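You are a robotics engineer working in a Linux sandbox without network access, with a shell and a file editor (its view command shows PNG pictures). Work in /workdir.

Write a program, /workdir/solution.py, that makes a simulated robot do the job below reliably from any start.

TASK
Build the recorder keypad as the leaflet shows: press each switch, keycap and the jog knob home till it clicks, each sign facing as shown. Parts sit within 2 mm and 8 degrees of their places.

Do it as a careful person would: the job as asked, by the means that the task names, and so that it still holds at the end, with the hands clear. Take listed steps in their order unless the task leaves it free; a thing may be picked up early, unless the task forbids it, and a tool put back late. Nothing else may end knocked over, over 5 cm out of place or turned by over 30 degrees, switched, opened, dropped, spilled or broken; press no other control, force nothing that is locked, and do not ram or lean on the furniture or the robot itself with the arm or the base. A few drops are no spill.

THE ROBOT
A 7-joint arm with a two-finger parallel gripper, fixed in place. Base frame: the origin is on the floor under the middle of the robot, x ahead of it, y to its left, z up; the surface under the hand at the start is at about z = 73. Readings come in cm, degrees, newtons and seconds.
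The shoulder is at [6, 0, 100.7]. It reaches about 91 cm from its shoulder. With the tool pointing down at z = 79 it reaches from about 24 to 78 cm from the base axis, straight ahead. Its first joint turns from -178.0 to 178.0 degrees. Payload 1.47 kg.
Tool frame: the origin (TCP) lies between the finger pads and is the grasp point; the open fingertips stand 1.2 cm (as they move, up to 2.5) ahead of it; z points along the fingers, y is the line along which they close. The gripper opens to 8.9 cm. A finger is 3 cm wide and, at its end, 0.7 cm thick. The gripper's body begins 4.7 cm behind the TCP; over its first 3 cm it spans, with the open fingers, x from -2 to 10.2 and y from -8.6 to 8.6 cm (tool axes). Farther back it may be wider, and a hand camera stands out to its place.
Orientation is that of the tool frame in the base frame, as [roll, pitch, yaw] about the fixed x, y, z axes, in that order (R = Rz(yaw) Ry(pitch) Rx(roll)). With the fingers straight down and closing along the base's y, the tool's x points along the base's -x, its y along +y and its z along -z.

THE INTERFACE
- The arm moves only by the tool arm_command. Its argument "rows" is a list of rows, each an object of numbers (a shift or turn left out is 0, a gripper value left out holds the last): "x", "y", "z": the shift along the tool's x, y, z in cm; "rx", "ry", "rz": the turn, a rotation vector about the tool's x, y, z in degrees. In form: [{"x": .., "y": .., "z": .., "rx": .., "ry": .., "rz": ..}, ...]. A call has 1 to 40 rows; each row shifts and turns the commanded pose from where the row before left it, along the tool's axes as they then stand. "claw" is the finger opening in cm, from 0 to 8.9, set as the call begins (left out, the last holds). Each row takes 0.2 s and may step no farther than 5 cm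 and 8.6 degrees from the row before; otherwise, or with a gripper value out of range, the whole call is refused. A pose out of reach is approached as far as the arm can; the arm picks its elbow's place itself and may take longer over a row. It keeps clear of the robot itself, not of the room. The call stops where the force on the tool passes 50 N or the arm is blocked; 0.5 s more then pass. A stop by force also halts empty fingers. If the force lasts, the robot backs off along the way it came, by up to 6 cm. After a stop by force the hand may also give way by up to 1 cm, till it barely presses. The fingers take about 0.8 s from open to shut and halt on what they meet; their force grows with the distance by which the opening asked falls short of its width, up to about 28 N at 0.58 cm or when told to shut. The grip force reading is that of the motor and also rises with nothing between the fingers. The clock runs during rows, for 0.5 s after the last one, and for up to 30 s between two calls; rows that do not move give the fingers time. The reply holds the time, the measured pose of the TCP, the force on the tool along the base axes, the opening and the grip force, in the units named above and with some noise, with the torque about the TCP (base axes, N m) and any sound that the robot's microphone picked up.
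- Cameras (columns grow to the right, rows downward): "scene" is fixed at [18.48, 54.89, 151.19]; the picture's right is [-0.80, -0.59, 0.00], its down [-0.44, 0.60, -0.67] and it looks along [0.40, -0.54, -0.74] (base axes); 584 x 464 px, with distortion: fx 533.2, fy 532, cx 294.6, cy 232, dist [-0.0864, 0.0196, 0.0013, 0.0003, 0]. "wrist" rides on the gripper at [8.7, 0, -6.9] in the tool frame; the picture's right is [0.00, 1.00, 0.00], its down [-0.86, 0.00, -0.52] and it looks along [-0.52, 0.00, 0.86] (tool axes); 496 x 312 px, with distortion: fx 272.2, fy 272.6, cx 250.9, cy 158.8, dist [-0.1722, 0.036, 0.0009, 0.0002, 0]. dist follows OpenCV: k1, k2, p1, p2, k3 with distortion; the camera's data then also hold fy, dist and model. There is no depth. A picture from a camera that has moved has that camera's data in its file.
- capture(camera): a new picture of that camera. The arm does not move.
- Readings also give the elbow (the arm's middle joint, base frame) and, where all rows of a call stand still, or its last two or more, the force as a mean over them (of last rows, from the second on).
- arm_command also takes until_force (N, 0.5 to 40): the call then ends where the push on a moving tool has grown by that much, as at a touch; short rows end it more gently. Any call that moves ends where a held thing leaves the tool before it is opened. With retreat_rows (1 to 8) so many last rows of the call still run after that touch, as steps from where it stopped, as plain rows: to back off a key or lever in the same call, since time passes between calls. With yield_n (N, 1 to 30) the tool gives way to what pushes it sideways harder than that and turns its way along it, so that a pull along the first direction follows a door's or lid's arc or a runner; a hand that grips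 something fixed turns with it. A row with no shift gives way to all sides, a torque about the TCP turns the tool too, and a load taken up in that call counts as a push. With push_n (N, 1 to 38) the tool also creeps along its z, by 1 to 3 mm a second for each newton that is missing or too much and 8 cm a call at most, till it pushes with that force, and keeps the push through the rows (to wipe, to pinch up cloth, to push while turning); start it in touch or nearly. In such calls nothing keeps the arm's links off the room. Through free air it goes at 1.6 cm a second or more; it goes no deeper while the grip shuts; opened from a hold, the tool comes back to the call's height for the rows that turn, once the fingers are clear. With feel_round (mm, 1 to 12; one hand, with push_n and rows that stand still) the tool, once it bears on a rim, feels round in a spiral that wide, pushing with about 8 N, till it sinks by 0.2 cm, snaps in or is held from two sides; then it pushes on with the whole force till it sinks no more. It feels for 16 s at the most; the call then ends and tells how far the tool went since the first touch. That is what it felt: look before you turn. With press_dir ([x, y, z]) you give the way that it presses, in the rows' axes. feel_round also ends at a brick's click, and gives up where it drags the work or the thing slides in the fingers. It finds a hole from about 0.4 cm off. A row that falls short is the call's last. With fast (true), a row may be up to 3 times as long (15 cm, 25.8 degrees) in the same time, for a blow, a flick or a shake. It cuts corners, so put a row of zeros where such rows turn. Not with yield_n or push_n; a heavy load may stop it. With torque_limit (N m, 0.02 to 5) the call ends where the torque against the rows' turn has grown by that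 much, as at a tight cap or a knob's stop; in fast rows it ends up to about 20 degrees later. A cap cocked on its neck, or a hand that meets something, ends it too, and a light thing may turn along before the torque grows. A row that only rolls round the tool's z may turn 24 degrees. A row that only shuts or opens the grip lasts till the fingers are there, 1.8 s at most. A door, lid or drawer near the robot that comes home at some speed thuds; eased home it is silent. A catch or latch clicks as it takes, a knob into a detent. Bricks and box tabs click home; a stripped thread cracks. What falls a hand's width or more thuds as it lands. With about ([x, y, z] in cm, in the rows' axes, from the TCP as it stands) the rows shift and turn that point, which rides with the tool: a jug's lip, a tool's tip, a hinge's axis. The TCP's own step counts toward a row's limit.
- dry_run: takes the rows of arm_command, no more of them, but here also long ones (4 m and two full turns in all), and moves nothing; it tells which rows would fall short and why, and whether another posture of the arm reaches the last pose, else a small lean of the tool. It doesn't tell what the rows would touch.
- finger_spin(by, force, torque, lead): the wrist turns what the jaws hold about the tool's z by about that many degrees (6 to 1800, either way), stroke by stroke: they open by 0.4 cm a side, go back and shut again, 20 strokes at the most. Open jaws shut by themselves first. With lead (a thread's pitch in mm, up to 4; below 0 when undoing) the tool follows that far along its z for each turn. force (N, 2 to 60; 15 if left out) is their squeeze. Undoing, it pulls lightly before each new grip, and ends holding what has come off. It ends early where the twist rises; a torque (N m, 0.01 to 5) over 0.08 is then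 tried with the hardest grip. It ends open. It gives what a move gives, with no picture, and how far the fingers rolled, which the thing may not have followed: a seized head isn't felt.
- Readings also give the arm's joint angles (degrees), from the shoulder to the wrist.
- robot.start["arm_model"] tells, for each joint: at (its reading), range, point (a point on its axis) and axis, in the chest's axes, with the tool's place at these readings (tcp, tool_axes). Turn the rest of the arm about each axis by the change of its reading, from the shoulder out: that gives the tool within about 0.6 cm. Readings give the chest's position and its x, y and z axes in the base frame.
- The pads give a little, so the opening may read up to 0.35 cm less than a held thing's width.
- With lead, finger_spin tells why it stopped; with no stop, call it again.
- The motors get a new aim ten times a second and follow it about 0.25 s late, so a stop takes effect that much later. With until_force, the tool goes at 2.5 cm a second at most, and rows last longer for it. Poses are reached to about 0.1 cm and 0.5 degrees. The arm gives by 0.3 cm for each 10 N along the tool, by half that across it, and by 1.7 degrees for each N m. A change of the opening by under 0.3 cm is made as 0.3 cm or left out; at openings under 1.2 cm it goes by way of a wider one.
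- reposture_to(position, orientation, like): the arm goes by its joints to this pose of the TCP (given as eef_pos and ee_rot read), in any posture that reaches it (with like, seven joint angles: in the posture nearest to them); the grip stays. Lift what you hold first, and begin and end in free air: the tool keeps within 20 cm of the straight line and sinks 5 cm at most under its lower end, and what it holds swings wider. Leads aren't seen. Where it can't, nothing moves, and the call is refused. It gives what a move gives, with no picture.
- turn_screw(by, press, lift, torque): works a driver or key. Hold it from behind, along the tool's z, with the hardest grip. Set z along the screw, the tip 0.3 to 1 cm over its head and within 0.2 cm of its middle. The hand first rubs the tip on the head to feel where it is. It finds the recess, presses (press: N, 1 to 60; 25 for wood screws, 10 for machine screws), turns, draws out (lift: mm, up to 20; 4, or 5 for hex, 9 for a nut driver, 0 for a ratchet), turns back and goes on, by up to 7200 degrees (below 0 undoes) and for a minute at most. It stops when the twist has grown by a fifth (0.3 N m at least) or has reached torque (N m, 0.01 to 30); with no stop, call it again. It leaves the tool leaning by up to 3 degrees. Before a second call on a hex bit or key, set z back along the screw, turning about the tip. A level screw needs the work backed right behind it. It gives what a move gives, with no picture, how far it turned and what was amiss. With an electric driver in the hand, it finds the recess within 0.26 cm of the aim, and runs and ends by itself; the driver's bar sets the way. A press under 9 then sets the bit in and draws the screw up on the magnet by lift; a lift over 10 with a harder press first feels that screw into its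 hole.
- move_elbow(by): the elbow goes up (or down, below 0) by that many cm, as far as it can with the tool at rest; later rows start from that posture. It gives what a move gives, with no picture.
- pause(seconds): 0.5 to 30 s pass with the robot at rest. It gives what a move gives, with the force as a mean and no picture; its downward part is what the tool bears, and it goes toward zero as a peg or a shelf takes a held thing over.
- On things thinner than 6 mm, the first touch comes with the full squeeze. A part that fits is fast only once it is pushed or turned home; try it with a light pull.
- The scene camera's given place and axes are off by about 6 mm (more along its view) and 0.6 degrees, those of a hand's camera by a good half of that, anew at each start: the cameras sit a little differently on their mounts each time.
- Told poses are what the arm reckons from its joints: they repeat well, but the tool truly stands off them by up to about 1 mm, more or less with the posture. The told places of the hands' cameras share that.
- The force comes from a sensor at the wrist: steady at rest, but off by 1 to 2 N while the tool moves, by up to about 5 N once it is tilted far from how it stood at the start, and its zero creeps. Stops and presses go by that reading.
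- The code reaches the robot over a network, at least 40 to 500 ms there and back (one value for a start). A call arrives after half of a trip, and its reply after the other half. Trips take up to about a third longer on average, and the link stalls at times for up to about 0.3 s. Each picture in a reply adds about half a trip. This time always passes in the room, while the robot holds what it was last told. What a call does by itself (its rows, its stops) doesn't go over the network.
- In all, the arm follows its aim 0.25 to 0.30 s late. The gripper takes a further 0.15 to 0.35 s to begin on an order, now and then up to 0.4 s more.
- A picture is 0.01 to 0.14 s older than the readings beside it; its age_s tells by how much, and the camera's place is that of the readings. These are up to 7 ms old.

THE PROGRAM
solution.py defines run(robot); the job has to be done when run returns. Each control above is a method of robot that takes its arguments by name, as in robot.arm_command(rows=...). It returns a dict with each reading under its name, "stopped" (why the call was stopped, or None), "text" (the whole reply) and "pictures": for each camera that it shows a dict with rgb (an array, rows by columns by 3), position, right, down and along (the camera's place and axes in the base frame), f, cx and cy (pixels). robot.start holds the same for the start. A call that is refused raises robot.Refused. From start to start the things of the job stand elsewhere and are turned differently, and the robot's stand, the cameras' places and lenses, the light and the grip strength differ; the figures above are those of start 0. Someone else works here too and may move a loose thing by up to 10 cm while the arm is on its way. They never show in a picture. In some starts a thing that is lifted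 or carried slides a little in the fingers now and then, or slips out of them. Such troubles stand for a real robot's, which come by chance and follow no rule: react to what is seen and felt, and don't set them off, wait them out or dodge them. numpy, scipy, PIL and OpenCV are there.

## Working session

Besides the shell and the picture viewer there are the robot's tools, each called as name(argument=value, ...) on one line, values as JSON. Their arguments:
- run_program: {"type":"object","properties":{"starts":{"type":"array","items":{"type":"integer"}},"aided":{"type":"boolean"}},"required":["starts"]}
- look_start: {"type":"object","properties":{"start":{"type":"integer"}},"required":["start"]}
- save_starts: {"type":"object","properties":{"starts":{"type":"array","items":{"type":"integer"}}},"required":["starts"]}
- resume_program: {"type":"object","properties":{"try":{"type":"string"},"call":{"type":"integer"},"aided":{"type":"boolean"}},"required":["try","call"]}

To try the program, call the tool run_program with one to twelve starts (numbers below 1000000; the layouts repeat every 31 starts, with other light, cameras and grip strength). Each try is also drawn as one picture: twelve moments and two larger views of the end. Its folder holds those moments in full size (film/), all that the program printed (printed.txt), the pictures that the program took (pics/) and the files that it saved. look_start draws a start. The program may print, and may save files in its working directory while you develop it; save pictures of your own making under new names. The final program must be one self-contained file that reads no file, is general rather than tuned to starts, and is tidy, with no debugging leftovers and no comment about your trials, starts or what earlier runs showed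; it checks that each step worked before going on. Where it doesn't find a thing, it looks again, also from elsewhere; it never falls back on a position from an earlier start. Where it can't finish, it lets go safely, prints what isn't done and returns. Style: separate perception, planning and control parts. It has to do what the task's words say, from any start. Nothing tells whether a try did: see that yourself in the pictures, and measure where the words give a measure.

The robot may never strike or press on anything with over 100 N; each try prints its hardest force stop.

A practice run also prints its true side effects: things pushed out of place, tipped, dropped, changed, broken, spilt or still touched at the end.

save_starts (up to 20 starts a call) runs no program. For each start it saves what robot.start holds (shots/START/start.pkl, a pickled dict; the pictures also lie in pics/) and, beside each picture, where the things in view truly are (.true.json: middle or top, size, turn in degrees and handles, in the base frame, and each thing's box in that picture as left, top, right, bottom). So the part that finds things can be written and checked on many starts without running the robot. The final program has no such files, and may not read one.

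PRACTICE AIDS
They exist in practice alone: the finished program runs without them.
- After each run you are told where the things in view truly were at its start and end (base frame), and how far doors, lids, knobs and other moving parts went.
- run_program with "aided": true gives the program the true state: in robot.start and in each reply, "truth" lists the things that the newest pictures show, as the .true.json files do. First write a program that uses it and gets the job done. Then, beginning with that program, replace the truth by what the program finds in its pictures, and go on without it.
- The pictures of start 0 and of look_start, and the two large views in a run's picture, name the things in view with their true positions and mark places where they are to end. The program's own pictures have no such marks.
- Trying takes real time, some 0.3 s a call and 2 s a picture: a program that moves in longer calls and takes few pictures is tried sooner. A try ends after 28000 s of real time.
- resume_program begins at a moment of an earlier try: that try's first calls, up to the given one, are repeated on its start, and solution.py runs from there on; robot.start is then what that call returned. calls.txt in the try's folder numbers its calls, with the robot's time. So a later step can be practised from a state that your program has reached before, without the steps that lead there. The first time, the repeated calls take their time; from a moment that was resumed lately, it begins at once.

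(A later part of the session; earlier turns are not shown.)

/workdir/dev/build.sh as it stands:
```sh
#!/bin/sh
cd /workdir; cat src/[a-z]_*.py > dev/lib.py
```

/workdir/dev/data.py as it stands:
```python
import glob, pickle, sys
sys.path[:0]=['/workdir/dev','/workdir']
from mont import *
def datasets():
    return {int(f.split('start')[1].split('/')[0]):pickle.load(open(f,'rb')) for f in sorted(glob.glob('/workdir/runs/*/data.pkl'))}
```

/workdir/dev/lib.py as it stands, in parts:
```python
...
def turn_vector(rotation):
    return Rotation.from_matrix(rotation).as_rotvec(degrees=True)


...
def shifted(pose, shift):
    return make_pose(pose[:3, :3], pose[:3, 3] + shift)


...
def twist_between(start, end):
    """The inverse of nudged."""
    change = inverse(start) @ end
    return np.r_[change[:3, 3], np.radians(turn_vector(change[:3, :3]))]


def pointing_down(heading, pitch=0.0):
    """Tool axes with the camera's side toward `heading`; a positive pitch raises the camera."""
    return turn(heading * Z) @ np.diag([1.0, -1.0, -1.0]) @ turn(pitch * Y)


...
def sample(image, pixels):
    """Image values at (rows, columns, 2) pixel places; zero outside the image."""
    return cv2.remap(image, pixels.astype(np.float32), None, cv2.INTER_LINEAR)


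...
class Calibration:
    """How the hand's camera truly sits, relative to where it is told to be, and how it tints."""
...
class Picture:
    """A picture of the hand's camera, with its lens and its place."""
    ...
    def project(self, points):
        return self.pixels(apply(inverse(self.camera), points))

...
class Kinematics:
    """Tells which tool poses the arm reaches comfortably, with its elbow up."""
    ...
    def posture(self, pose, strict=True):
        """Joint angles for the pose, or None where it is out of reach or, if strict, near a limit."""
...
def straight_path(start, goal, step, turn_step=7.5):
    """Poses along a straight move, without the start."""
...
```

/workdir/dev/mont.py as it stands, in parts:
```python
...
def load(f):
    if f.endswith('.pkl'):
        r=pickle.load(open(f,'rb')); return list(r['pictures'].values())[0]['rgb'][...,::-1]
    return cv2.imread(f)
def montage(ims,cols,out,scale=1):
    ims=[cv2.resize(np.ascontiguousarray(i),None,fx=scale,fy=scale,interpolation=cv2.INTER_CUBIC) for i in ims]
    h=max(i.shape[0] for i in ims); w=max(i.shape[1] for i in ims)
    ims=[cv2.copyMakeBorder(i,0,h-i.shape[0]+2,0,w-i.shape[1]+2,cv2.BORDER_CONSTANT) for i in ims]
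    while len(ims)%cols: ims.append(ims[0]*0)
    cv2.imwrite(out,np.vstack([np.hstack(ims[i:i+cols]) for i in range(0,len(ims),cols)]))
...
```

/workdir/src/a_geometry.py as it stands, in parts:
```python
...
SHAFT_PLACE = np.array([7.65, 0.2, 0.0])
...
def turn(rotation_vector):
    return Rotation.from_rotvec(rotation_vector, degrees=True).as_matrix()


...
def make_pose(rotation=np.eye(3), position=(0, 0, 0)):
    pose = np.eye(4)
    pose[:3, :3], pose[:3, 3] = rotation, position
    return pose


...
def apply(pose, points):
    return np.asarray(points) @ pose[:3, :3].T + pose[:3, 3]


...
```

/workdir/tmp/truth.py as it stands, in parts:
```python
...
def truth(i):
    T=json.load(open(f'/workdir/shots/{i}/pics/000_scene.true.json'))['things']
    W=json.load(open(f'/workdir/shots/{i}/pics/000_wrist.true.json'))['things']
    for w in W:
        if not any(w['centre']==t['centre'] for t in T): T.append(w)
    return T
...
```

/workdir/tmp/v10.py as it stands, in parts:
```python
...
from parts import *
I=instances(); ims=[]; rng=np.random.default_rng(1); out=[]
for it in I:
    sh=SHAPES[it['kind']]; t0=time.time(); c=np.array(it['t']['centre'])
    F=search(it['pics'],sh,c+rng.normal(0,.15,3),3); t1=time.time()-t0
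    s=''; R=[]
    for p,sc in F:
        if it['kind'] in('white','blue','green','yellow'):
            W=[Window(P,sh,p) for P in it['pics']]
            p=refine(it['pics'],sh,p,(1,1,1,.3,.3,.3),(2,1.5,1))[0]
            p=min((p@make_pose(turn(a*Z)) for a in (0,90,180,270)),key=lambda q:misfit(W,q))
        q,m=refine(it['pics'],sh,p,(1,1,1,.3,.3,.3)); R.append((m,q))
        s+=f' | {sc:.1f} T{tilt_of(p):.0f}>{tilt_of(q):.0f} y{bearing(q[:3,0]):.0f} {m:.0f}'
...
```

```bash
cd /workdir && cat > tmp/leaf2.py <<'E'
import sys; sys.path[:0]=['/workdir/dev','/workdir/tmp']
from parts import *; from truth import truth
ims=[]
for i in range(31):
    s=pickle.load(open(f'shots/{i}/start.pkl','rb')); T=truth(i)
    c=[t for t in T if 'case' in t['name']][0]['centre']
    if i==7: c=[59,12.3]
    if i==22: c=[59,12.3]
    p=Picture(s['pictures']['scene'],make_pose(position=[0,0,300]),3,Calibration())
    sheet=make_pose(turn(-57*Y),[c[0]+18.5,c[1],73])
    u,v=np.meshgrid(np.linspace(22,-22,260),np.linspace(31,-1,190))
    pts=apply(sheet,np.dstack([v,u,0*u]))
    ims.append(sample(p.rgb,p.project(pts)).astype(np.uint8)[...,::-1])
montage(ims,6,'tmp/m.png')
E
python tmp/leaf2.py
```

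```text
(no output)
```

View /workdir/tmp/m.png

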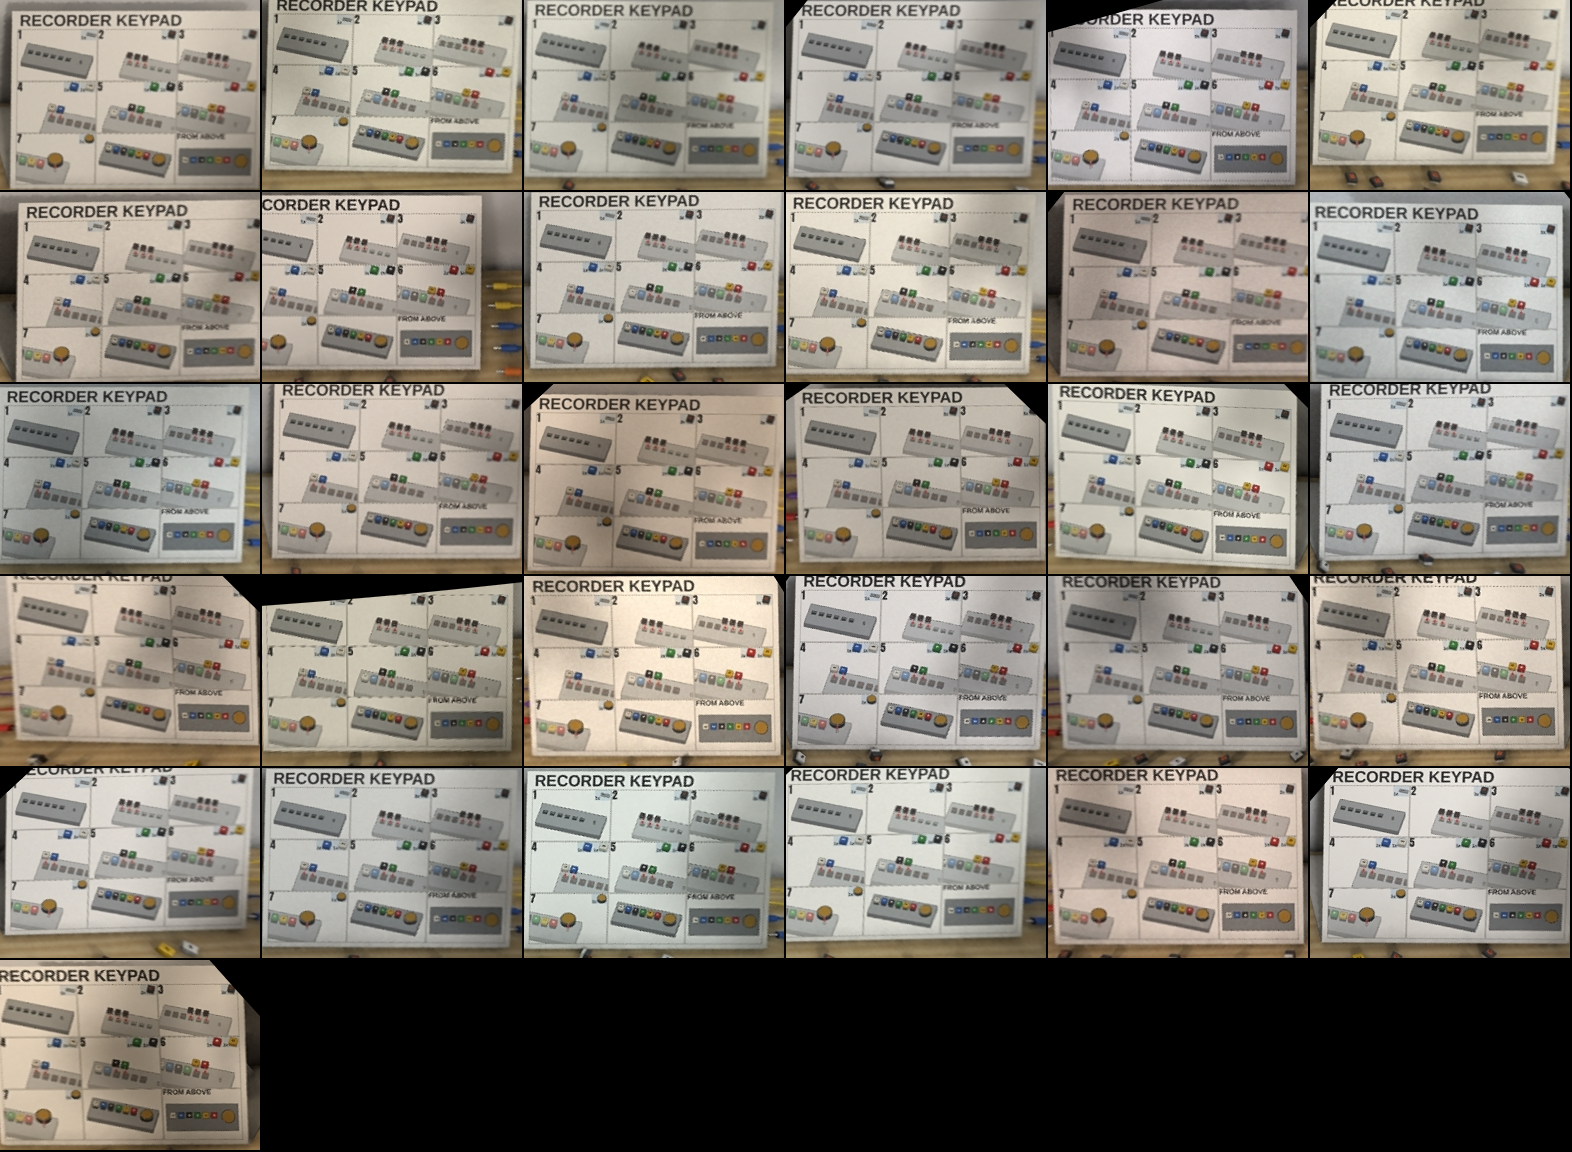

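```bash
cd /workdir && sh dev/build.sh && cat > tmp/exp1.py <<'E'

def run(robot):
    import pickle
    kin=Kinematics(robot.start); log=[]
    def P(r): return make_pose(Rotation.from_euler('xyz',r['ee_rot'],degrees=True).as_matrix(),r['eef_pos'])
    g=make_pose(pointing_down(-90),[56,10,88])
    r=robot.reposture_to(position=g[:3,3].tolist(),orientation=Rotation.from_matrix(g[:3,:3]).as_euler('xyz',degrees=True).tolist(),like=kin.posture(g).tolist())
    cmd=g; log.append(('repost',cmd,P(r),r['t']))
    def go(tag,path,**kw):
        nonlocal cmd
        rows=[]
        for a,b in zip([cmd]+path,path):
            t=twist_between(a,b); rows.append(dict(zip(('x','y','z','rx','ry','rz'),np.r_[t[:3],np.degrees(t[3:])].tolist())))
        r=robot.arm_command(rows=rows,**kw); cmd=path[-1]; log.append((tag,cmd,P(r),r['t'],r['stopped']))
    rng=np.random.default_rng(0)
    for i in range(8):
        h=make_pose(pointing_down(rng.choice([-90,-60,-30])),[56+rng.uniform(-6,6),10+rng.uniform(-8,8),90])
        go('fast',straight_path(cmd,h,3.5))
        go('down',straight_path(cmd,shifted(h,-3*Z),1.5))
        go('slow',straight_path(cmd,shifted(h,-4.5*Z),.25),until_force=4)
        go('still',[cmd]*2)
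        go('nudge',straight_path(cmd,shifted(cmd,[.05,-.05,0]),.03))
        go('creep',straight_path(cmd,shifted(cmd,-.5*Z),.06),until_force=2)
    pickle.dump(log,open('log.pkl','wb'))
E
cat dev/lib.py tmp/exp1.py > solution.py
```

```text
(no output)
```

run_program(starts=[0], aided=true)

```text
start 0: the program ran to its end; ended at 86 s after 49 calls; force stops 0; side effects: none; picture: runs/010_start0/film.png
truly, at the start (base frame, cm): keypad case middle [59.0, 7.3, 75.4], turned -90.0 degrees; key switch middle [73.4, 27.3, 74.0], turned -91.0 degrees; key switch middle [64.6, -1.7, 74.6], turned -170.0 degrees; key switch middle [67.6, -7.1, 74.8], turned -164.0 degrees; key switch middle [71.9, 20.9, 74.8], turned 24.0 degrees; key switch middle [71.1, -9.5, 74.8], turned 121.0 degrees; key switch middle [60.9, -5.8, 74.8], turned -1.0 degrees; white keycap middle [62.9, -10.1, 74.3], turned -83.0 degrees; blue keycap middle [45.1, 2.6, 73.5], turned 137.0 degrees; black keycap middle [44.0, 21.2, 73.5], turned 167.0 degrees; green keycap middle [51.2, -31.0, 73.5], turned 56.0 degrees; yellow keycap middle [64.4, 26.1, 74.3], turned -145.0 degrees; red keycap middle [57.2, -12.4, 74.3], turned -17.0 degrees; jog knob middle [48.6, 30.8, 74.5], turned -19.0 degrees; orange patch plug middle [73.2, -18.9, 73.6], turned 180.0 degrees; orange patch lead middle [75.3, -28.9, 73.3]
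truly, at the end (base frame, cm): keypad case middle [59.0, 7.3, 75.4], turned -90.0 degrees; key switch middle [73.4, 27.3, 74.0], turned -91.0 degrees; key switch middle [64.6, -1.7, 74.6], turned -170.0 degrees; key switch middle [71.9, 20.9, 74.8], turned 24.0 degrees; blue keycap middle [45.1, 2.6, 73.5], turned 137.0 degrees; black keycap middle [44.0, 21.2, 73.5], turned 167.0 degrees; green keycap middle [51.2, -31.0, 73.5], turned 56.0 degrees; yellow keycap middle [64.4, 26.1, 74.3], turned -145.0 degrees; red keycap middle [57.2, -12.4, 74.3], turned -17.0 degrees; jog knob middle [48.6, 30.8, 74.5], turned -19.0 degrees; blue work board middle [60.0, 7.3, 73.4], turned -90.0 degrees; switch holder middle [68.5, 7.3, 74.4], turned -90.0 degrees; keypad leaflet middle [87.5, 7.3, 86.3], turned -90.0 degrees; green patch plug middle [73.2, 33.3, 73.6], turned 180.0 degrees; green patch plug middle [77.4, 33.3, 73.6], turned 180.0 degrees; red patch plug middle [81.6, 33.3, 73.6], turned 180.0 degrees
```

```bash
cd /workdir && python -c "
import sys; sys.path[:0]=['dev']
from lib import *; import pickle
np.set_printoptions(suppress=True,precision=2,linewidth=200)
L=pickle.load(open('runs/010_start0/log.pkl','rb'))
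for l in L: print(l[0].ljust(6),l[3],(l[2][:3,3]-l[1][:3,3]),turn_vector(l[2][:3,:3]@l[1][:3,:3].T).round(1),l[4:] if l[4:]!=(None,) else '')
"
```

```text
repost 2.5 [ 0.03 -0.17  0.03] [-0.   0.   0.1] ()
fast   5.8 [0.   0.01 0.03] [ 0.1 -0.1 -0. ] 
down   7.2 [0.04 0.05 0.  ] [ 0.1 -0.1 -0. ] 
slow   9.3 [-0.01  0.05  0.02] [ 0.1 -0.1 -0. ] 
still  10.4 [-0.01  0.05  0.03] [ 0.2 -0.1  0. ] 
nudge  11.7 [ 0.01 -0.01  0.03] [ 0.2 -0.1  0. ] 
creep  14.2 [ 0.01  0.   -0.1 ] [ 0.1 -0.1 -0. ] 
fast   15.7 [-0.01 -0.01 -0.04] [-0.1 -0.2 -0.2] 
down   17.1 [-0.01  0.02 -0.04] [-0.1 -0.  -0. ] 
slow   19.2 [ 0.    0.03 -0.07] [-0.1 -0.  -0. ] 
still  20.3 [ 0.01  0.04 -0.03] [-0.  -0.1  0. ] 
nudge  21.6 [-0.04  0.09 -0.04] [-0.  -0.1  0. ] 
creep  24.1 [-0.03  0.06  0.01] [-0.  -0.1  0. ] 
fast   25.4 [0.05 0.02 0.  ] [-0.1 -0.  -0. ] 
down   26.8 [-0.04 -0.04 -0.03] [-0.1 -0.  -0. ] 
slow   28.9 [-0.05 -0.    0.01] [-0.1 -0.  -0. ] 
still  30.0 [-0.04 -0.    0.03] [-0.  -0.1  0. ] 
nudge  31.3 [0.   0.13 0.01] [-0.  -0.1  0. ] 
creep  33.8 [-0.03  0.09 -0.05] [-0.1 -0.  -0. ] 
fast   35.3 [ 0.02  0.04 -0.13] [-0.2  0.  -0.1] 
down   36.6 [-0.05  0.06 -0.1 ] [-0.2  0.  -0.2] 
slow   38.7 [-0.04  0.1  -0.03] [-0.2  0.  -0.2] 
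still  39.9 [-0.02  0.1   0.01] [-0.1 -0.  -0.2] 
nudge  41.2 [-0.01  0.05  0.  ] [-0.1 -0.  -0.3] 
creep  43.7 [-0.02  0.08 -0.05] [-0.1 -0.  -0.2] 
fast   46.2 [-0.01  0.06  0.  ] [-0.1  0.1 -0.2] 
down   47.5 [-0.05  0.03 -0.09] [-0.1  0.3 -0. ] 
slow   49.6 [0.01 0.04 0.  ] [-0.1  0.2 -0. ] 
still  50.8 [0.02 0.04 0.03] [-0.1  0.2 -0. ] 
nudge  52.1 [0.03 0.   0.03] [-0.1  0.2 -0.1] 
creep  54.6 [ 0.05  0.02 -0.01] [-0.1  0.2 -0. ] 
fast   57.0 [ 0.06  0.05 -0.03] [-0.  -0.1  0.2] 
down   58.4 [-0.  -0.  -0.1] [-0.   0.   0.1] 
slow   60.5 [ 0.06  0.02 -0.05] [-0.   0.   0.1] 
still  61.6 [ 0.06  0.03 -0.03] [-0.   0.   0.1] 
nudge  62.9 [ 0.01  0.08 -0.03] [-0.   0.   0.1] 
creep  65.4 [-0.05  0.08 -0.09] [-0.   0.   0.1] 
fast   66.9 [-0.05  0.05 -0.1 ] [0.  0.1 0.1] 
down   68.3 [-0.07  0.04 -0.05] [-0.   0.   0.1] 
slow   70.4 [-0.06  0.03 -0.06] [-0.   0.   0.1] 
still  71.5 [-0.04  0.04 -0.01] [-0.   0.   0.1] 
nudge  72.8 [-0.09  0.09 -0.02] [-0.   0.   0.1] 
creep  75.3 [-0.05  0.08 -0.06] [-0.   0.   0.1] 
fast   77.6 [-0.04  0.05 -0.15] [ 0.  -0.2  0.1] 
down   78.9 [-0.01  0.01 -0.13] [ 0.  -0.1  0.2] 
slow   81.1 [-0.08  0.02 -0.12] [ 0.  -0.1  0.2] 
still  82.2 [-0.06  0.03 -0.09] [ 0.  -0.1  0.2] 
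nudge  83.5 [-0.03 -0.   -0.06] [ 0.  -0.1  0.2] 
creep  86.0 [-0.03  0.01 -0.12] [ 0.  -0.1  0.2] 
```

```bash
cd /workdir && python - <<'E'
s=open('tmp/exp1.py').read()
i=s.index('    rng=')
s=s[:i]+'''    for i in range(12): go('y+',[shifted(cmd,.02*Y)])
    for i in range(12): go('y-',[shifted(cmd,-.02*Y)])
    for i in range(8): go('x+',[shifted(cmd,.02*X)])
    for i in range(8): go('x-',[shifted(cmd,-.02*X)])
    for i in range(5): go('tiny',[shifted(cmd,-.001*Z)])
    for i in range(8): go('z-',[shifted(cmd,-.1*Z)])
    for i in range(8): go('z-f',[shifted(cmd,-.1*Z)],until_force=3)
    for i in range(6): go('z-5',straight_path(cmd,shifted(cmd,-.3*Z),.061),until_force=3)
    for i in range(3): go('still',[cmd]*10)
    pickle.dump(log,open('log.pkl','wb'))
'''
open('tmp/exp2.py','w').write(s)
E
cat dev/lib.py tmp/exp2.py > solution.py
```

```text
(no output)
```

run_program(starts=[0], aided=true)

```text
start 0: the program ran to its end; ended at 78 s after 71 calls; force stops 0; side effects: none; picture: runs/011_start0/film.png
truly, at the start (base frame, cm): keypad case middle [59.0, 7.3, 75.4], turned -90.0 degrees; key switch middle [73.4, 27.3, 74.0], turned -91.0 degrees; key switch middle [64.6, -1.7, 74.6], turned -170.0 degrees; key switch middle [67.6, -7.1, 74.8], turned -164.0 degrees; key switch middle [71.9, 20.9, 74.8], turned 24.0 degrees; key switch middle [71.1, -9.5, 74.8], turned 121.0 degrees; key switch middle [60.9, -5.8, 74.8], turned -1.0 degrees; white keycap middle [62.9, -10.1, 74.3], turned -83.0 degrees; blue keycap middle [45.1, 2.6, 73.5], turned 137.0 degrees; black keycap middle [44.0, 21.2, 73.5], turned 167.0 degrees; green keycap middle [51.2, -31.0, 73.5], turned 56.0 degrees; yellow keycap middle [64.4, 26.1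, 74.3], turned -145.0 degrees; red keycap middle [57.2, -12.4, 74.3], turned -17.0 degrees; jog knob middle [48.6, 30.8, 74.5], turned -19.0 degrees; orange patch plug middle [73.2, -18.9, 73.6], turned 180.0 degrees; orange patch lead middle [75.3, -28.9, 73.3]
truly, at the end (base frame, cm): keypad case middle [59.0, 7.3, 75.4], turned -90.0 degrees; key switch middle [73.4, 27.3, 74.0], turned -91.0 degrees; key switch middle [71.9, 20.9, 74.8], turned 24.0 degrees; white keycap middle [62.9, -10.1, 74.3], turned -83.0 degrees; blue keycap middle [45.1, 2.6, 73.5], turned 137.0 degrees; black keycap middle [44.0, 21.2, 73.5], turned 167.0 degrees; green keycap middle [51.2, -31.0, 73.5], turned 56.0 degrees; yellow keycap middle [64.4, 26.1, 74.3], turned -145.0 degrees; red keycap middle [57.2, -12.4, 74.3], turned -17.0 degrees; jog knob middle [48.6, 30.8, 74.5], turned -19.0 degrees; blue work board middle [60.0, 7.3, 73.4], turned -90.0 degrees; switch holder middle [68.5, 7.3, 74.4], turned -90.0 degrees; keypad leaflet middle [87.5, 7.3, 86.3], turned -90.0 degrees; green patch plug middle [73.2, 33.3, 73.6], turned 180.0 degrees; green patch plug middle [77.4, 33.3, 73.6], turned 180.0 degrees; red patch plug middle [81.6, 33.3, 73.6], turned 180.0 degrees
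```

```bash
cd /workdir && python -c "
import sys; sys.path[:0]=['dev']
from lib import *; import pickle
np.set_printoptions(suppress=True,precision=2,linewidth=200)
L=pickle.load(open('runs/011_start0/log.pkl','rb'))
last=None
for l in L:
    if l[0]!=last: print(); print(l[0],end=': ')
    last=l[0]; print(((l[2][:3,3]-l[1][:3,3])*100).round().astype(int),end='')
"
```

```text
repost: [ -5 -12  -2]
y+: [-1  3  0][-1  0 -1][-1 -2  0][-1 -4  0][1 9 0][ 1  6 -2][ 1  4 -1][ 1  2 -1][ 1 -1 -1][ 1 -2 -1][ 1 -4 -1][-7  3  0]
y-: [-6  4  1][-6  6  1][ 1 -4 -1][ 0 -1 -1][ 0  1 -1][ 0  3 -1][ 0  5 -1][ 0  8 -1][-2 -6 -2][-2 -2 -2][-2  0 -2][-2  2 -2]
x+: [-4  2 -2][-6  2 -2][-8  2 -2][ 6  0 -2][ 3  0 -2][ 1  0 -2][-1  0 -2][-3  1 -2]
x-: [-1  0 -2][ 1  0 -2][ 3  0 -2][ 5  0 -2][ 7  0 -2][-5  2 -1][-2  2 -1][ 0  2 -1]
tiny: [ 0  2 -1][ 0  2 -1][ 0  2 -1][ 0  2 -1][0 1 0]
z-: [-2  3 -3][-2  5 -4][-3  2 -1][-4  2 -5][-3  3 -4][-1  2 -3][-3  3 -4][-1  2 -3]
z-f: [-3  2 -5][-2  2  6][-3  4  7][-4  1 -3][-2  2 -4][-2  2  7][-2  3  4][-1  4 -3]
z-5: [ 2  1 -4][ 2  0 -3][ 3  1 -1][ 2  3 -3][ 4  2 -4][ 3  1 -4]
still: [ 4  1 -3][ 4  1 -3][ 4  1 -3]
```

```bash
cd /workdir && python - <<'E'
s=open('tmp/exp1.py').read()
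i=s.index('    rng=')
s=s[:i]+'''    rng=np.random.default_rng(1); out=[]
    for i in range(18):
        h=make_pose(pointing_down(rng.choice([-90,-75])),[62+rng.uniform(-6,6),10+rng.uniform(-8,8),86])
        go('fast',straight_path(cmd,h,3.5)); e=[log[-1][2][:3,3]-h[:3,3]]
        step,row,kw=[(.4,1,{}),(.4,.07,dict(until_force=3)),(.25,.13,dict(until_force=3))][i%3]
        for k in range(4):
            h=shifted(h,-step*Z)
            go('c',straight_path(cmd,shifted(cmd,h[:3,3]-log[-1][2][:3,3]),row),**kw); e.append(log[-1][2][:3,3]-h[:3,3])
        out.append(e)
    pickle.dump(out,open('log.pkl','wb'))
'''
open('tmp/exp3.py','w').write(s)
E
cat dev/lib.py tmp/exp3.py > solution.py
```

```text
(no output)
```

run_program(starts=[0], aided=true)

```text
start 0: the program ran to its end; ended at 130 s after 91 calls; force stops 0; side effects: none; picture: runs/012_start0/film.png
truly, at the start (base frame, cm): keypad case middle [59.0, 7.3, 75.4], turned -90.0 degrees; key switch middle [73.4, 27.3, 74.0], turned -91.0 degrees; key switch middle [64.6, -1.7, 74.6], turned -170.0 degrees; key switch middle [67.6, -7.1, 74.8], turned -164.0 degrees; key switch middle [71.9, 20.9, 74.8], turned 24.0 degrees; key switch middle [71.1, -9.5, 74.8], turned 121.0 degrees; key switch middle [60.9, -5.8, 74.8], turned -1.0 degrees; white keycap middle [62.9, -10.1, 74.3], turned -83.0 degrees; blue keycap middle [45.1, 2.6, 73.5], turned 137.0 degrees; black keycap middle [44.0, 21.2, 73.5], turned 167.0 degrees; green keycap middle [51.2, -31.0, 73.5], turned 56.0 degrees; yellow keycap middle [64.4, 26.1, 74.3], turned -145.0 degrees; red keycap middle [57.2, -12.4, 74.3], turned -17.0 degrees; jog knob middle [48.6, 30.8, 74.5], turned -19.0 degrees; orange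 patch plug middle [73.2, -18.9, 73.6], turned 180.0 degrees; orange patch lead middle [75.3, -28.9, 73.3]
truly, at the end (base frame, cm): keypad case middle [59.0, 7.3, 75.4], turned -90.0 degrees; key switch middle [73.4, 27.3, 74.0], turned -91.0 degrees; key switch middle [64.6, -1.7, 74.6], turned -170.0 degrees; key switch middle [67.6, -7.1, 74.8], turned -164.0 degrees; key switch middle [71.9, 20.9, 74.8], turned 24.0 degrees; key switch middle [71.1, -9.5, 74.8], turned 121.0 degrees; key switch middle [60.9, -5.8, 74.8], turned -1.0 degrees; white keycap middle [62.9, -10.1, 74.3], turned -83.0 degrees; blue keycap middle [45.1, 2.6, 73.5], turned 137.0 degrees; black keycap middle [44.0, 21.2, 73.5], turned 167.0 degrees; green keycap middle [51.2, -31.0, 73.5], turned 56.0 degrees; yellow keycap middle [64.4, 26.1, 74.3], turned -145.0 degrees; red keycap middle [57.2, -12.4, 74.3], turned -17.0 degrees; jog knob middle [48.6, 30.8, 74.5], turned -19.0 degrees; blue work board middle [60.0, 7.3, 73.4], turned -90.0 degrees; switch holder middle [68.5, 7.3, 74.4], turned -90.0 degrees
```

```bash
cd /workdir && python -c "
import pickle, numpy as np
L=np.array(pickle.load(open('runs/012_start0/log.pkl','rb')))*100
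for m in range(3):
    print('mode',m,np.sqrt((L[m::3]**2).mean(0)).round(1).tolist())
    for e in L[m::3]: print('  ',*e.round().astype(int))
"
```

```text
mode 0 [[4.3, 5.9, 5.7], [3.2, 7.2, 6.0], [6.0, 4.8, 5.6], [6.0, 5.9, 4.9], [6.4, 4.0, 4.8]]
   [ -3 -11  -4] [ 0 11 11] [ 5  2 -3] [-7 -4 -7] [7 4 4]
   [-1  2  1] [ 3 -4  5] [1 8 0] [  0 -11  -6] [2 7 0]
   [-4 -6  5] [-1  5  2] [ 3 -7  0] [-5  7 -3] [13 -4  7]
   [-5  7  3] [-2 -8  4] [10  1  6] [-10   3  -4] [ 2 -1  1]
   [-6 -1  8] [-4  1  7] [ 3  4 -5] [ 4 -4  5] [-2  3 -8]
   [-5 -2  9] [-5 -9 -1] [ 8  0 11] [-6  1 -3] [-2  0 -3]
mode 1 [[4.9, 4.4, 9.3], [4.1, 7.5, 6.3], [3.1, 5.5, 4.7], [2.5, 3.2, 4.2], [2.1, 4.6, 4.6]]
   [ 7  5 11] [-7 -4 -2] [ 3  5 -6] [-4 -2  7] [ 2 -7 -8]
   [5 0 5] [-2 -6  2] [-6  4  0] [-2  4 -1] [ 1 -7  3]
   [-1 -5  7] [ 0 13 -5] [-1 -5  4] [-1 -3  2] [-3 -2 -2]
   [2 7 2] [-2  5 12] [ -3 -10  -4] [1 3 5] [-1  3  1]
   [-4  3 11] [-1 -4  7] [-1 -3 -7] [ 3 -1 -4] [-1 -5  5]
   [-7 -3 14] [ 6 -9 -3] [-2 -2  4] [-2 -5  3] [-3 -1  5]
mode 2 [[7.4, 7.6, 8.6], [5.5, 5.6, 4.3], [4.2, 5.9, 5.3], [4.2, 2.5, 2.8], [3.5, 4.9, 4.2]]
   [ 1 -2  2] [-5  7  2] [ 5 -3  5] [ 4 -5 -5] [0 7 0]
   [ 1 -5  4] [-1 10 -3] [ 1 -7  3] [-4 -1 -2] [-2  0  0]
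   [-4  3  5] [ 0  5 -5] [-5 -9  9] [ 5 -2 -2] [-5  7 -3]
   [-10   2   5] [10 -3  6] [-6  3 -4] [-2  2  2] [ 3 -5  5]
   [-10  -8  12] [ 0  0 -1] [ 0 -1  6] [-2 -1 -3] [3 0 3]
   [-11 -16  15] [ 7 -3  6] [-4  7 -2] [ 7 -2  1] [-4 -5 -8]
```

```bash
cd /workdir && python - <<'E'
s=open('tmp/exp1.py').read()
i=s.index('    rng=')
s=s[:i]+'''    rng=np.random.default_rng(1); out=[]
    for i in range(20):
        h=make_pose(pointing_down(rng.choice([-90,-75])),[62+rng.uniform(-6,6),10+rng.uniform(-8,8),86])
        go('fast',straight_path(cmd,h,3.5)+[shifted(h,-1.5*Z),shifted(h,-2*Z)]); h=cmd; e=[log[-1][2][:3,3]-h[:3,3]]
        gain,row,kw=[(0,1,{}),(0,.061,dict(until_force=3)),(.5,1,{}),(.5,.061,dict(until_force=3))][i%4]
        for k in range(6):
            err=(log[-1][2][:3,3]-h[:3,3])*[1,1,0]; err*=np.abs(err)>.025
            h=shifted(h,-.3*Z)
            go('c',straight_path(cmd,shifted(cmd,-.3*Z-gain*err),row),**kw); e.append(log[-1][2][:3,3]-h[:3,3])
        out.append(e)
    pickle.dump(out,open('log.pkl','wb'))
'''
open('tmp/exp3.py','w').write(s)
E
cat dev/lib.py tmp/exp3.py > solution.py
```

```text
(no output)
```

run_program(starts=[0], aided=true)

```text
start 0: the program ran to its end; ended at 196 s after 141 calls; force stops 0; side effects: none; picture: runs/013_start0/film.png
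truly, at the start (base frame, cm): keypad case middle [59.0, 7.3, 75.4], turned -90.0 degrees; key switch middle [73.4, 27.3, 74.0], turned -91.0 degrees; key switch middle [64.6, -1.7, 74.6], turned -170.0 degrees; key switch middle [67.6, -7.1, 74.8], turned -164.0 degrees; key switch middle [71.9, 20.9, 74.8], turned 24.0 degrees; key switch middle [71.1, -9.5, 74.8], turned 121.0 degrees; key switch middle [60.9, -5.8, 74.8], turned -1.0 degrees; white keycap middle [62.9, -10.1, 74.3], turned -83.0 degrees; blue keycap middle [45.1, 2.6, 73.5], turned 137.0 degrees; black keycap middle [44.0, 21.2, 73.5], turned 167.0 degrees; green keycap middle [51.2, -31.0, 73.5], turned 56.0 degrees; yellow keycap middle [64.4, 26.1, 74.3], turned -145.0 degrees; red keycap middle [57.2, -12.4, 74.3], turned -17.0 degrees; jog knob middle [48.6, 30.8, 74.5], turned -19.0 degrees; orange patch plug middle [73.2, -18.9, 73.6], turned 180.0 degrees; orange patch lead middle [75.3, -28.9, 73.3]
truly, at the end (base frame, cm): keypad case middle [59.0, 7.3, 75.4], turned -90.0 degrees; key switch middle [73.4, 27.3, 74.0], turned -91.0 degrees; key switch middle [64.6, -1.7, 74.6], turned -170.0 degrees; key switch middle [71.9, 20.9, 74.8], turned 24.0 degrees; key switch middle [60.9, -5.8, 74.8], turned -1.0 degrees; white keycap middle [62.9, -10.1, 74.3], turned -83.0 degrees; blue keycap middle [45.1, 2.6, 73.5], turned 137.0 degrees; black keycap middle [44.0, 21.2, 73.5], turned 167.0 degrees; green keycap middle [51.2, -31.0, 73.5], turned 56.0 degrees; yellow keycap middle [64.4, 26.1, 74.3], turned -145.0 degrees; red keycap middle [57.2, -12.4, 74.3], turned -17.0 degrees; jog knob middle [48.6, 30.8, 74.5], turned -19.0 degrees; blue work board middle [60.0, 7.3,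 73.4], turned -90.0 degrees; switch holder middle [68.5, 7.3, 74.4], turned -90.0 degrees; green patch plug middle [73.2, 33.3, 73.6], turned 180.0 degrees; green patch plug middle [77.4, 33.3, 73.6], turned 180.0 degrees
```

```bash
cd /workdir && python -c "
import pickle, numpy as np
L=np.array(pickle.load(open('runs/013_start0/log.pkl','rb')))*100
for m in range(4):
    print('mode',m,np.sqrt((L[m::4]**2).mean(0)).round(1).tolist())
    for e in L[m::4]: print('  ',*e.round().astype(int))
"
```

```text
mode 0 [[5.5, 13.2, 4.4], [5.4, 11.3, 1.9], [6.0, 11.5, 2.3], [5.6, 11.7, 2.1], [6.3, 11.9, 3.1], [5.9, 11.8, 1.9], [6.8, 12.6, 2.9]]
   [ -1 -12   7] [ 3  2 -1] [ 2  2 -4] [3 0 4] [ 1 -1  5] [-2  1  1] [-3 -1 -1]
   [0 6 2] [ 4  9 -2] [3 9 1] [ 3  9 -1] [3 8 0] [ 3 12  0] [ 4 10  0]
   [10 17  2] [ 7 14 -2] [ 9 14 -1] [10 16  2] [10 16  4] [ 3 11 -1] [ 7 12  6]
   [ 7 16  4] [ 8 16  0] [ 9 16  2] [ 6 15  0] [ 8 17  2] [11 17  1] [11 20  1]
   [ 4 12  5] [3 9 3] [ 3 10  2] [ 3 10  1] [6 9 2] [ 6 11  4] [ 7 11  2]
mode 1 [[5.3, 12.0, 3.8], [5.2, 10.7, 5.5], [5.8, 11.2, 4.7], [7.1, 11.3, 4.4], [7.7, 9.8, 4.4], [5.8, 9.9, 3.4], [6.9, 11.4, 2.5]]
   [3 0 2] [2 3 2] [4 2 1] [7 1 4] [5 1 4] [ 1 -2  0] [ 2 -1  1]
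   [ 7  9 -4] [ 6 11 -2] [ 4 12  2] [ 5 12  2] [-1  6  1] [2 9 2] [ 0  6 -1]
   [ 6 14  5] [ 5 10  5] [ 7 11  5] [10 12  5] [11 10  7] [ 8  9 -3] [ 8 16  0]
   [ 6 16  5] [ 7 15  0] [ 9 14  0] [ 9 13  2] [12 15  2] [10 15  3] [13 14  2]
   [ 4 13  2] [ 5 10 11] [ 3 12  9] [ 1 13  7] [ 3 10  5] [1 9 6] [ 1 12  5]
mode 2 [[3.5, 11.6, 3.6], [4.6, 7.4, 4.9], [5.4, 4.4, 4.7], [4.6, 3.0, 4.7], [0.9, 4.5, 1.2], [4.2, 6.4, 3.8], [3.3, 2.4, 4.4]]
   [-3  6  2] [ 3 -5  4] [ 3 -2  0] [ 0 -2 -2] [ 0 -3 -1] [-5  6 -2] [ 1 -4  3]
   [-3  5 -5] [-2  7 -6] [ 1  6 -5] [ 9 -4  7] [ 0  9 -1] [-2 -9  1] [-6  3  3]
   [ 3  8 -2] [ 1 11  0] [10  2  1] [5 5 2] [ 1 -3  0] [-6  9 -2] [ 2 -1  5]
   [ 3 19  4] [3 5 8] [6 6 9] [-1  0  6] [-1  0  2] [0 2 0] [3 2 4]
   [ 5 13  4] [-9  7  2] [-2 -4  2] [ 1 -1  4] [2 1 1] [ 4 -1  8] [ 2 -1  6]
mode 3 [[4.8, 10.5, 5.4], [3.4, 8.4, 4.0], [5.0, 6.1, 3.6], [3.6, 4.0, 2.8], [3.0, 2.6, 5.4], [4.1, 3.6, 5.8], [4.0, 2.9, 4.2]]
   [-6  3 -9] [-2  5  6] [0 3 4] [0 4 3] [0 4 3] [2 7 4] [ 6 -4  0]
   [ 2  3 -2] [4 3 1] [-1 11  2] [ 3  3 -2] [ 3  3 -2] [3 0 5] [ 5 -1  5]
   [ 5 18 -3] [ 2 10  2] [10  0  1] [-3  6  0] [ 0 -1  5] [ 2 -1  6] [ 3 -1  2]
   [6 8 5] [ 5 11  5] [3 6 6] [-4 -2  3] [-4  0  3] [-3 -2  3] [-2  3  5]
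   [-5 12  5] [-4 10  4] [3 4 3] [5 4 4] [-5 -2 10] [-8 -3  9] [-1  4  6]
```

```bash
cd /workdir
cat > tmp/v20.py <<'E'
import sys; sys.path[:0]=['/workdir/dev']
from parts import *
D=datasets(); S=pickle.load(open('tmp/scenes.pkl','rb')); ims=[]
for k in (17,37,43,53):
    m,c,B=S[k]
    for p in [p for p in D[k]['pics'] if p['tag']=='case']:
        P=Picture(p['pic'],p['tool'],p['w'],m); u=P.project(apply(c,SHAFT_PLACE))
        ims.append(cv2.getRectSubPix(p['pic']['rgb'],(80,80),tuple(map(float,u)))[...,::-1])
montage(ims,6,'tmp/m.png',2)
E
python tmp/v20.py
```

```text
(no output)
```

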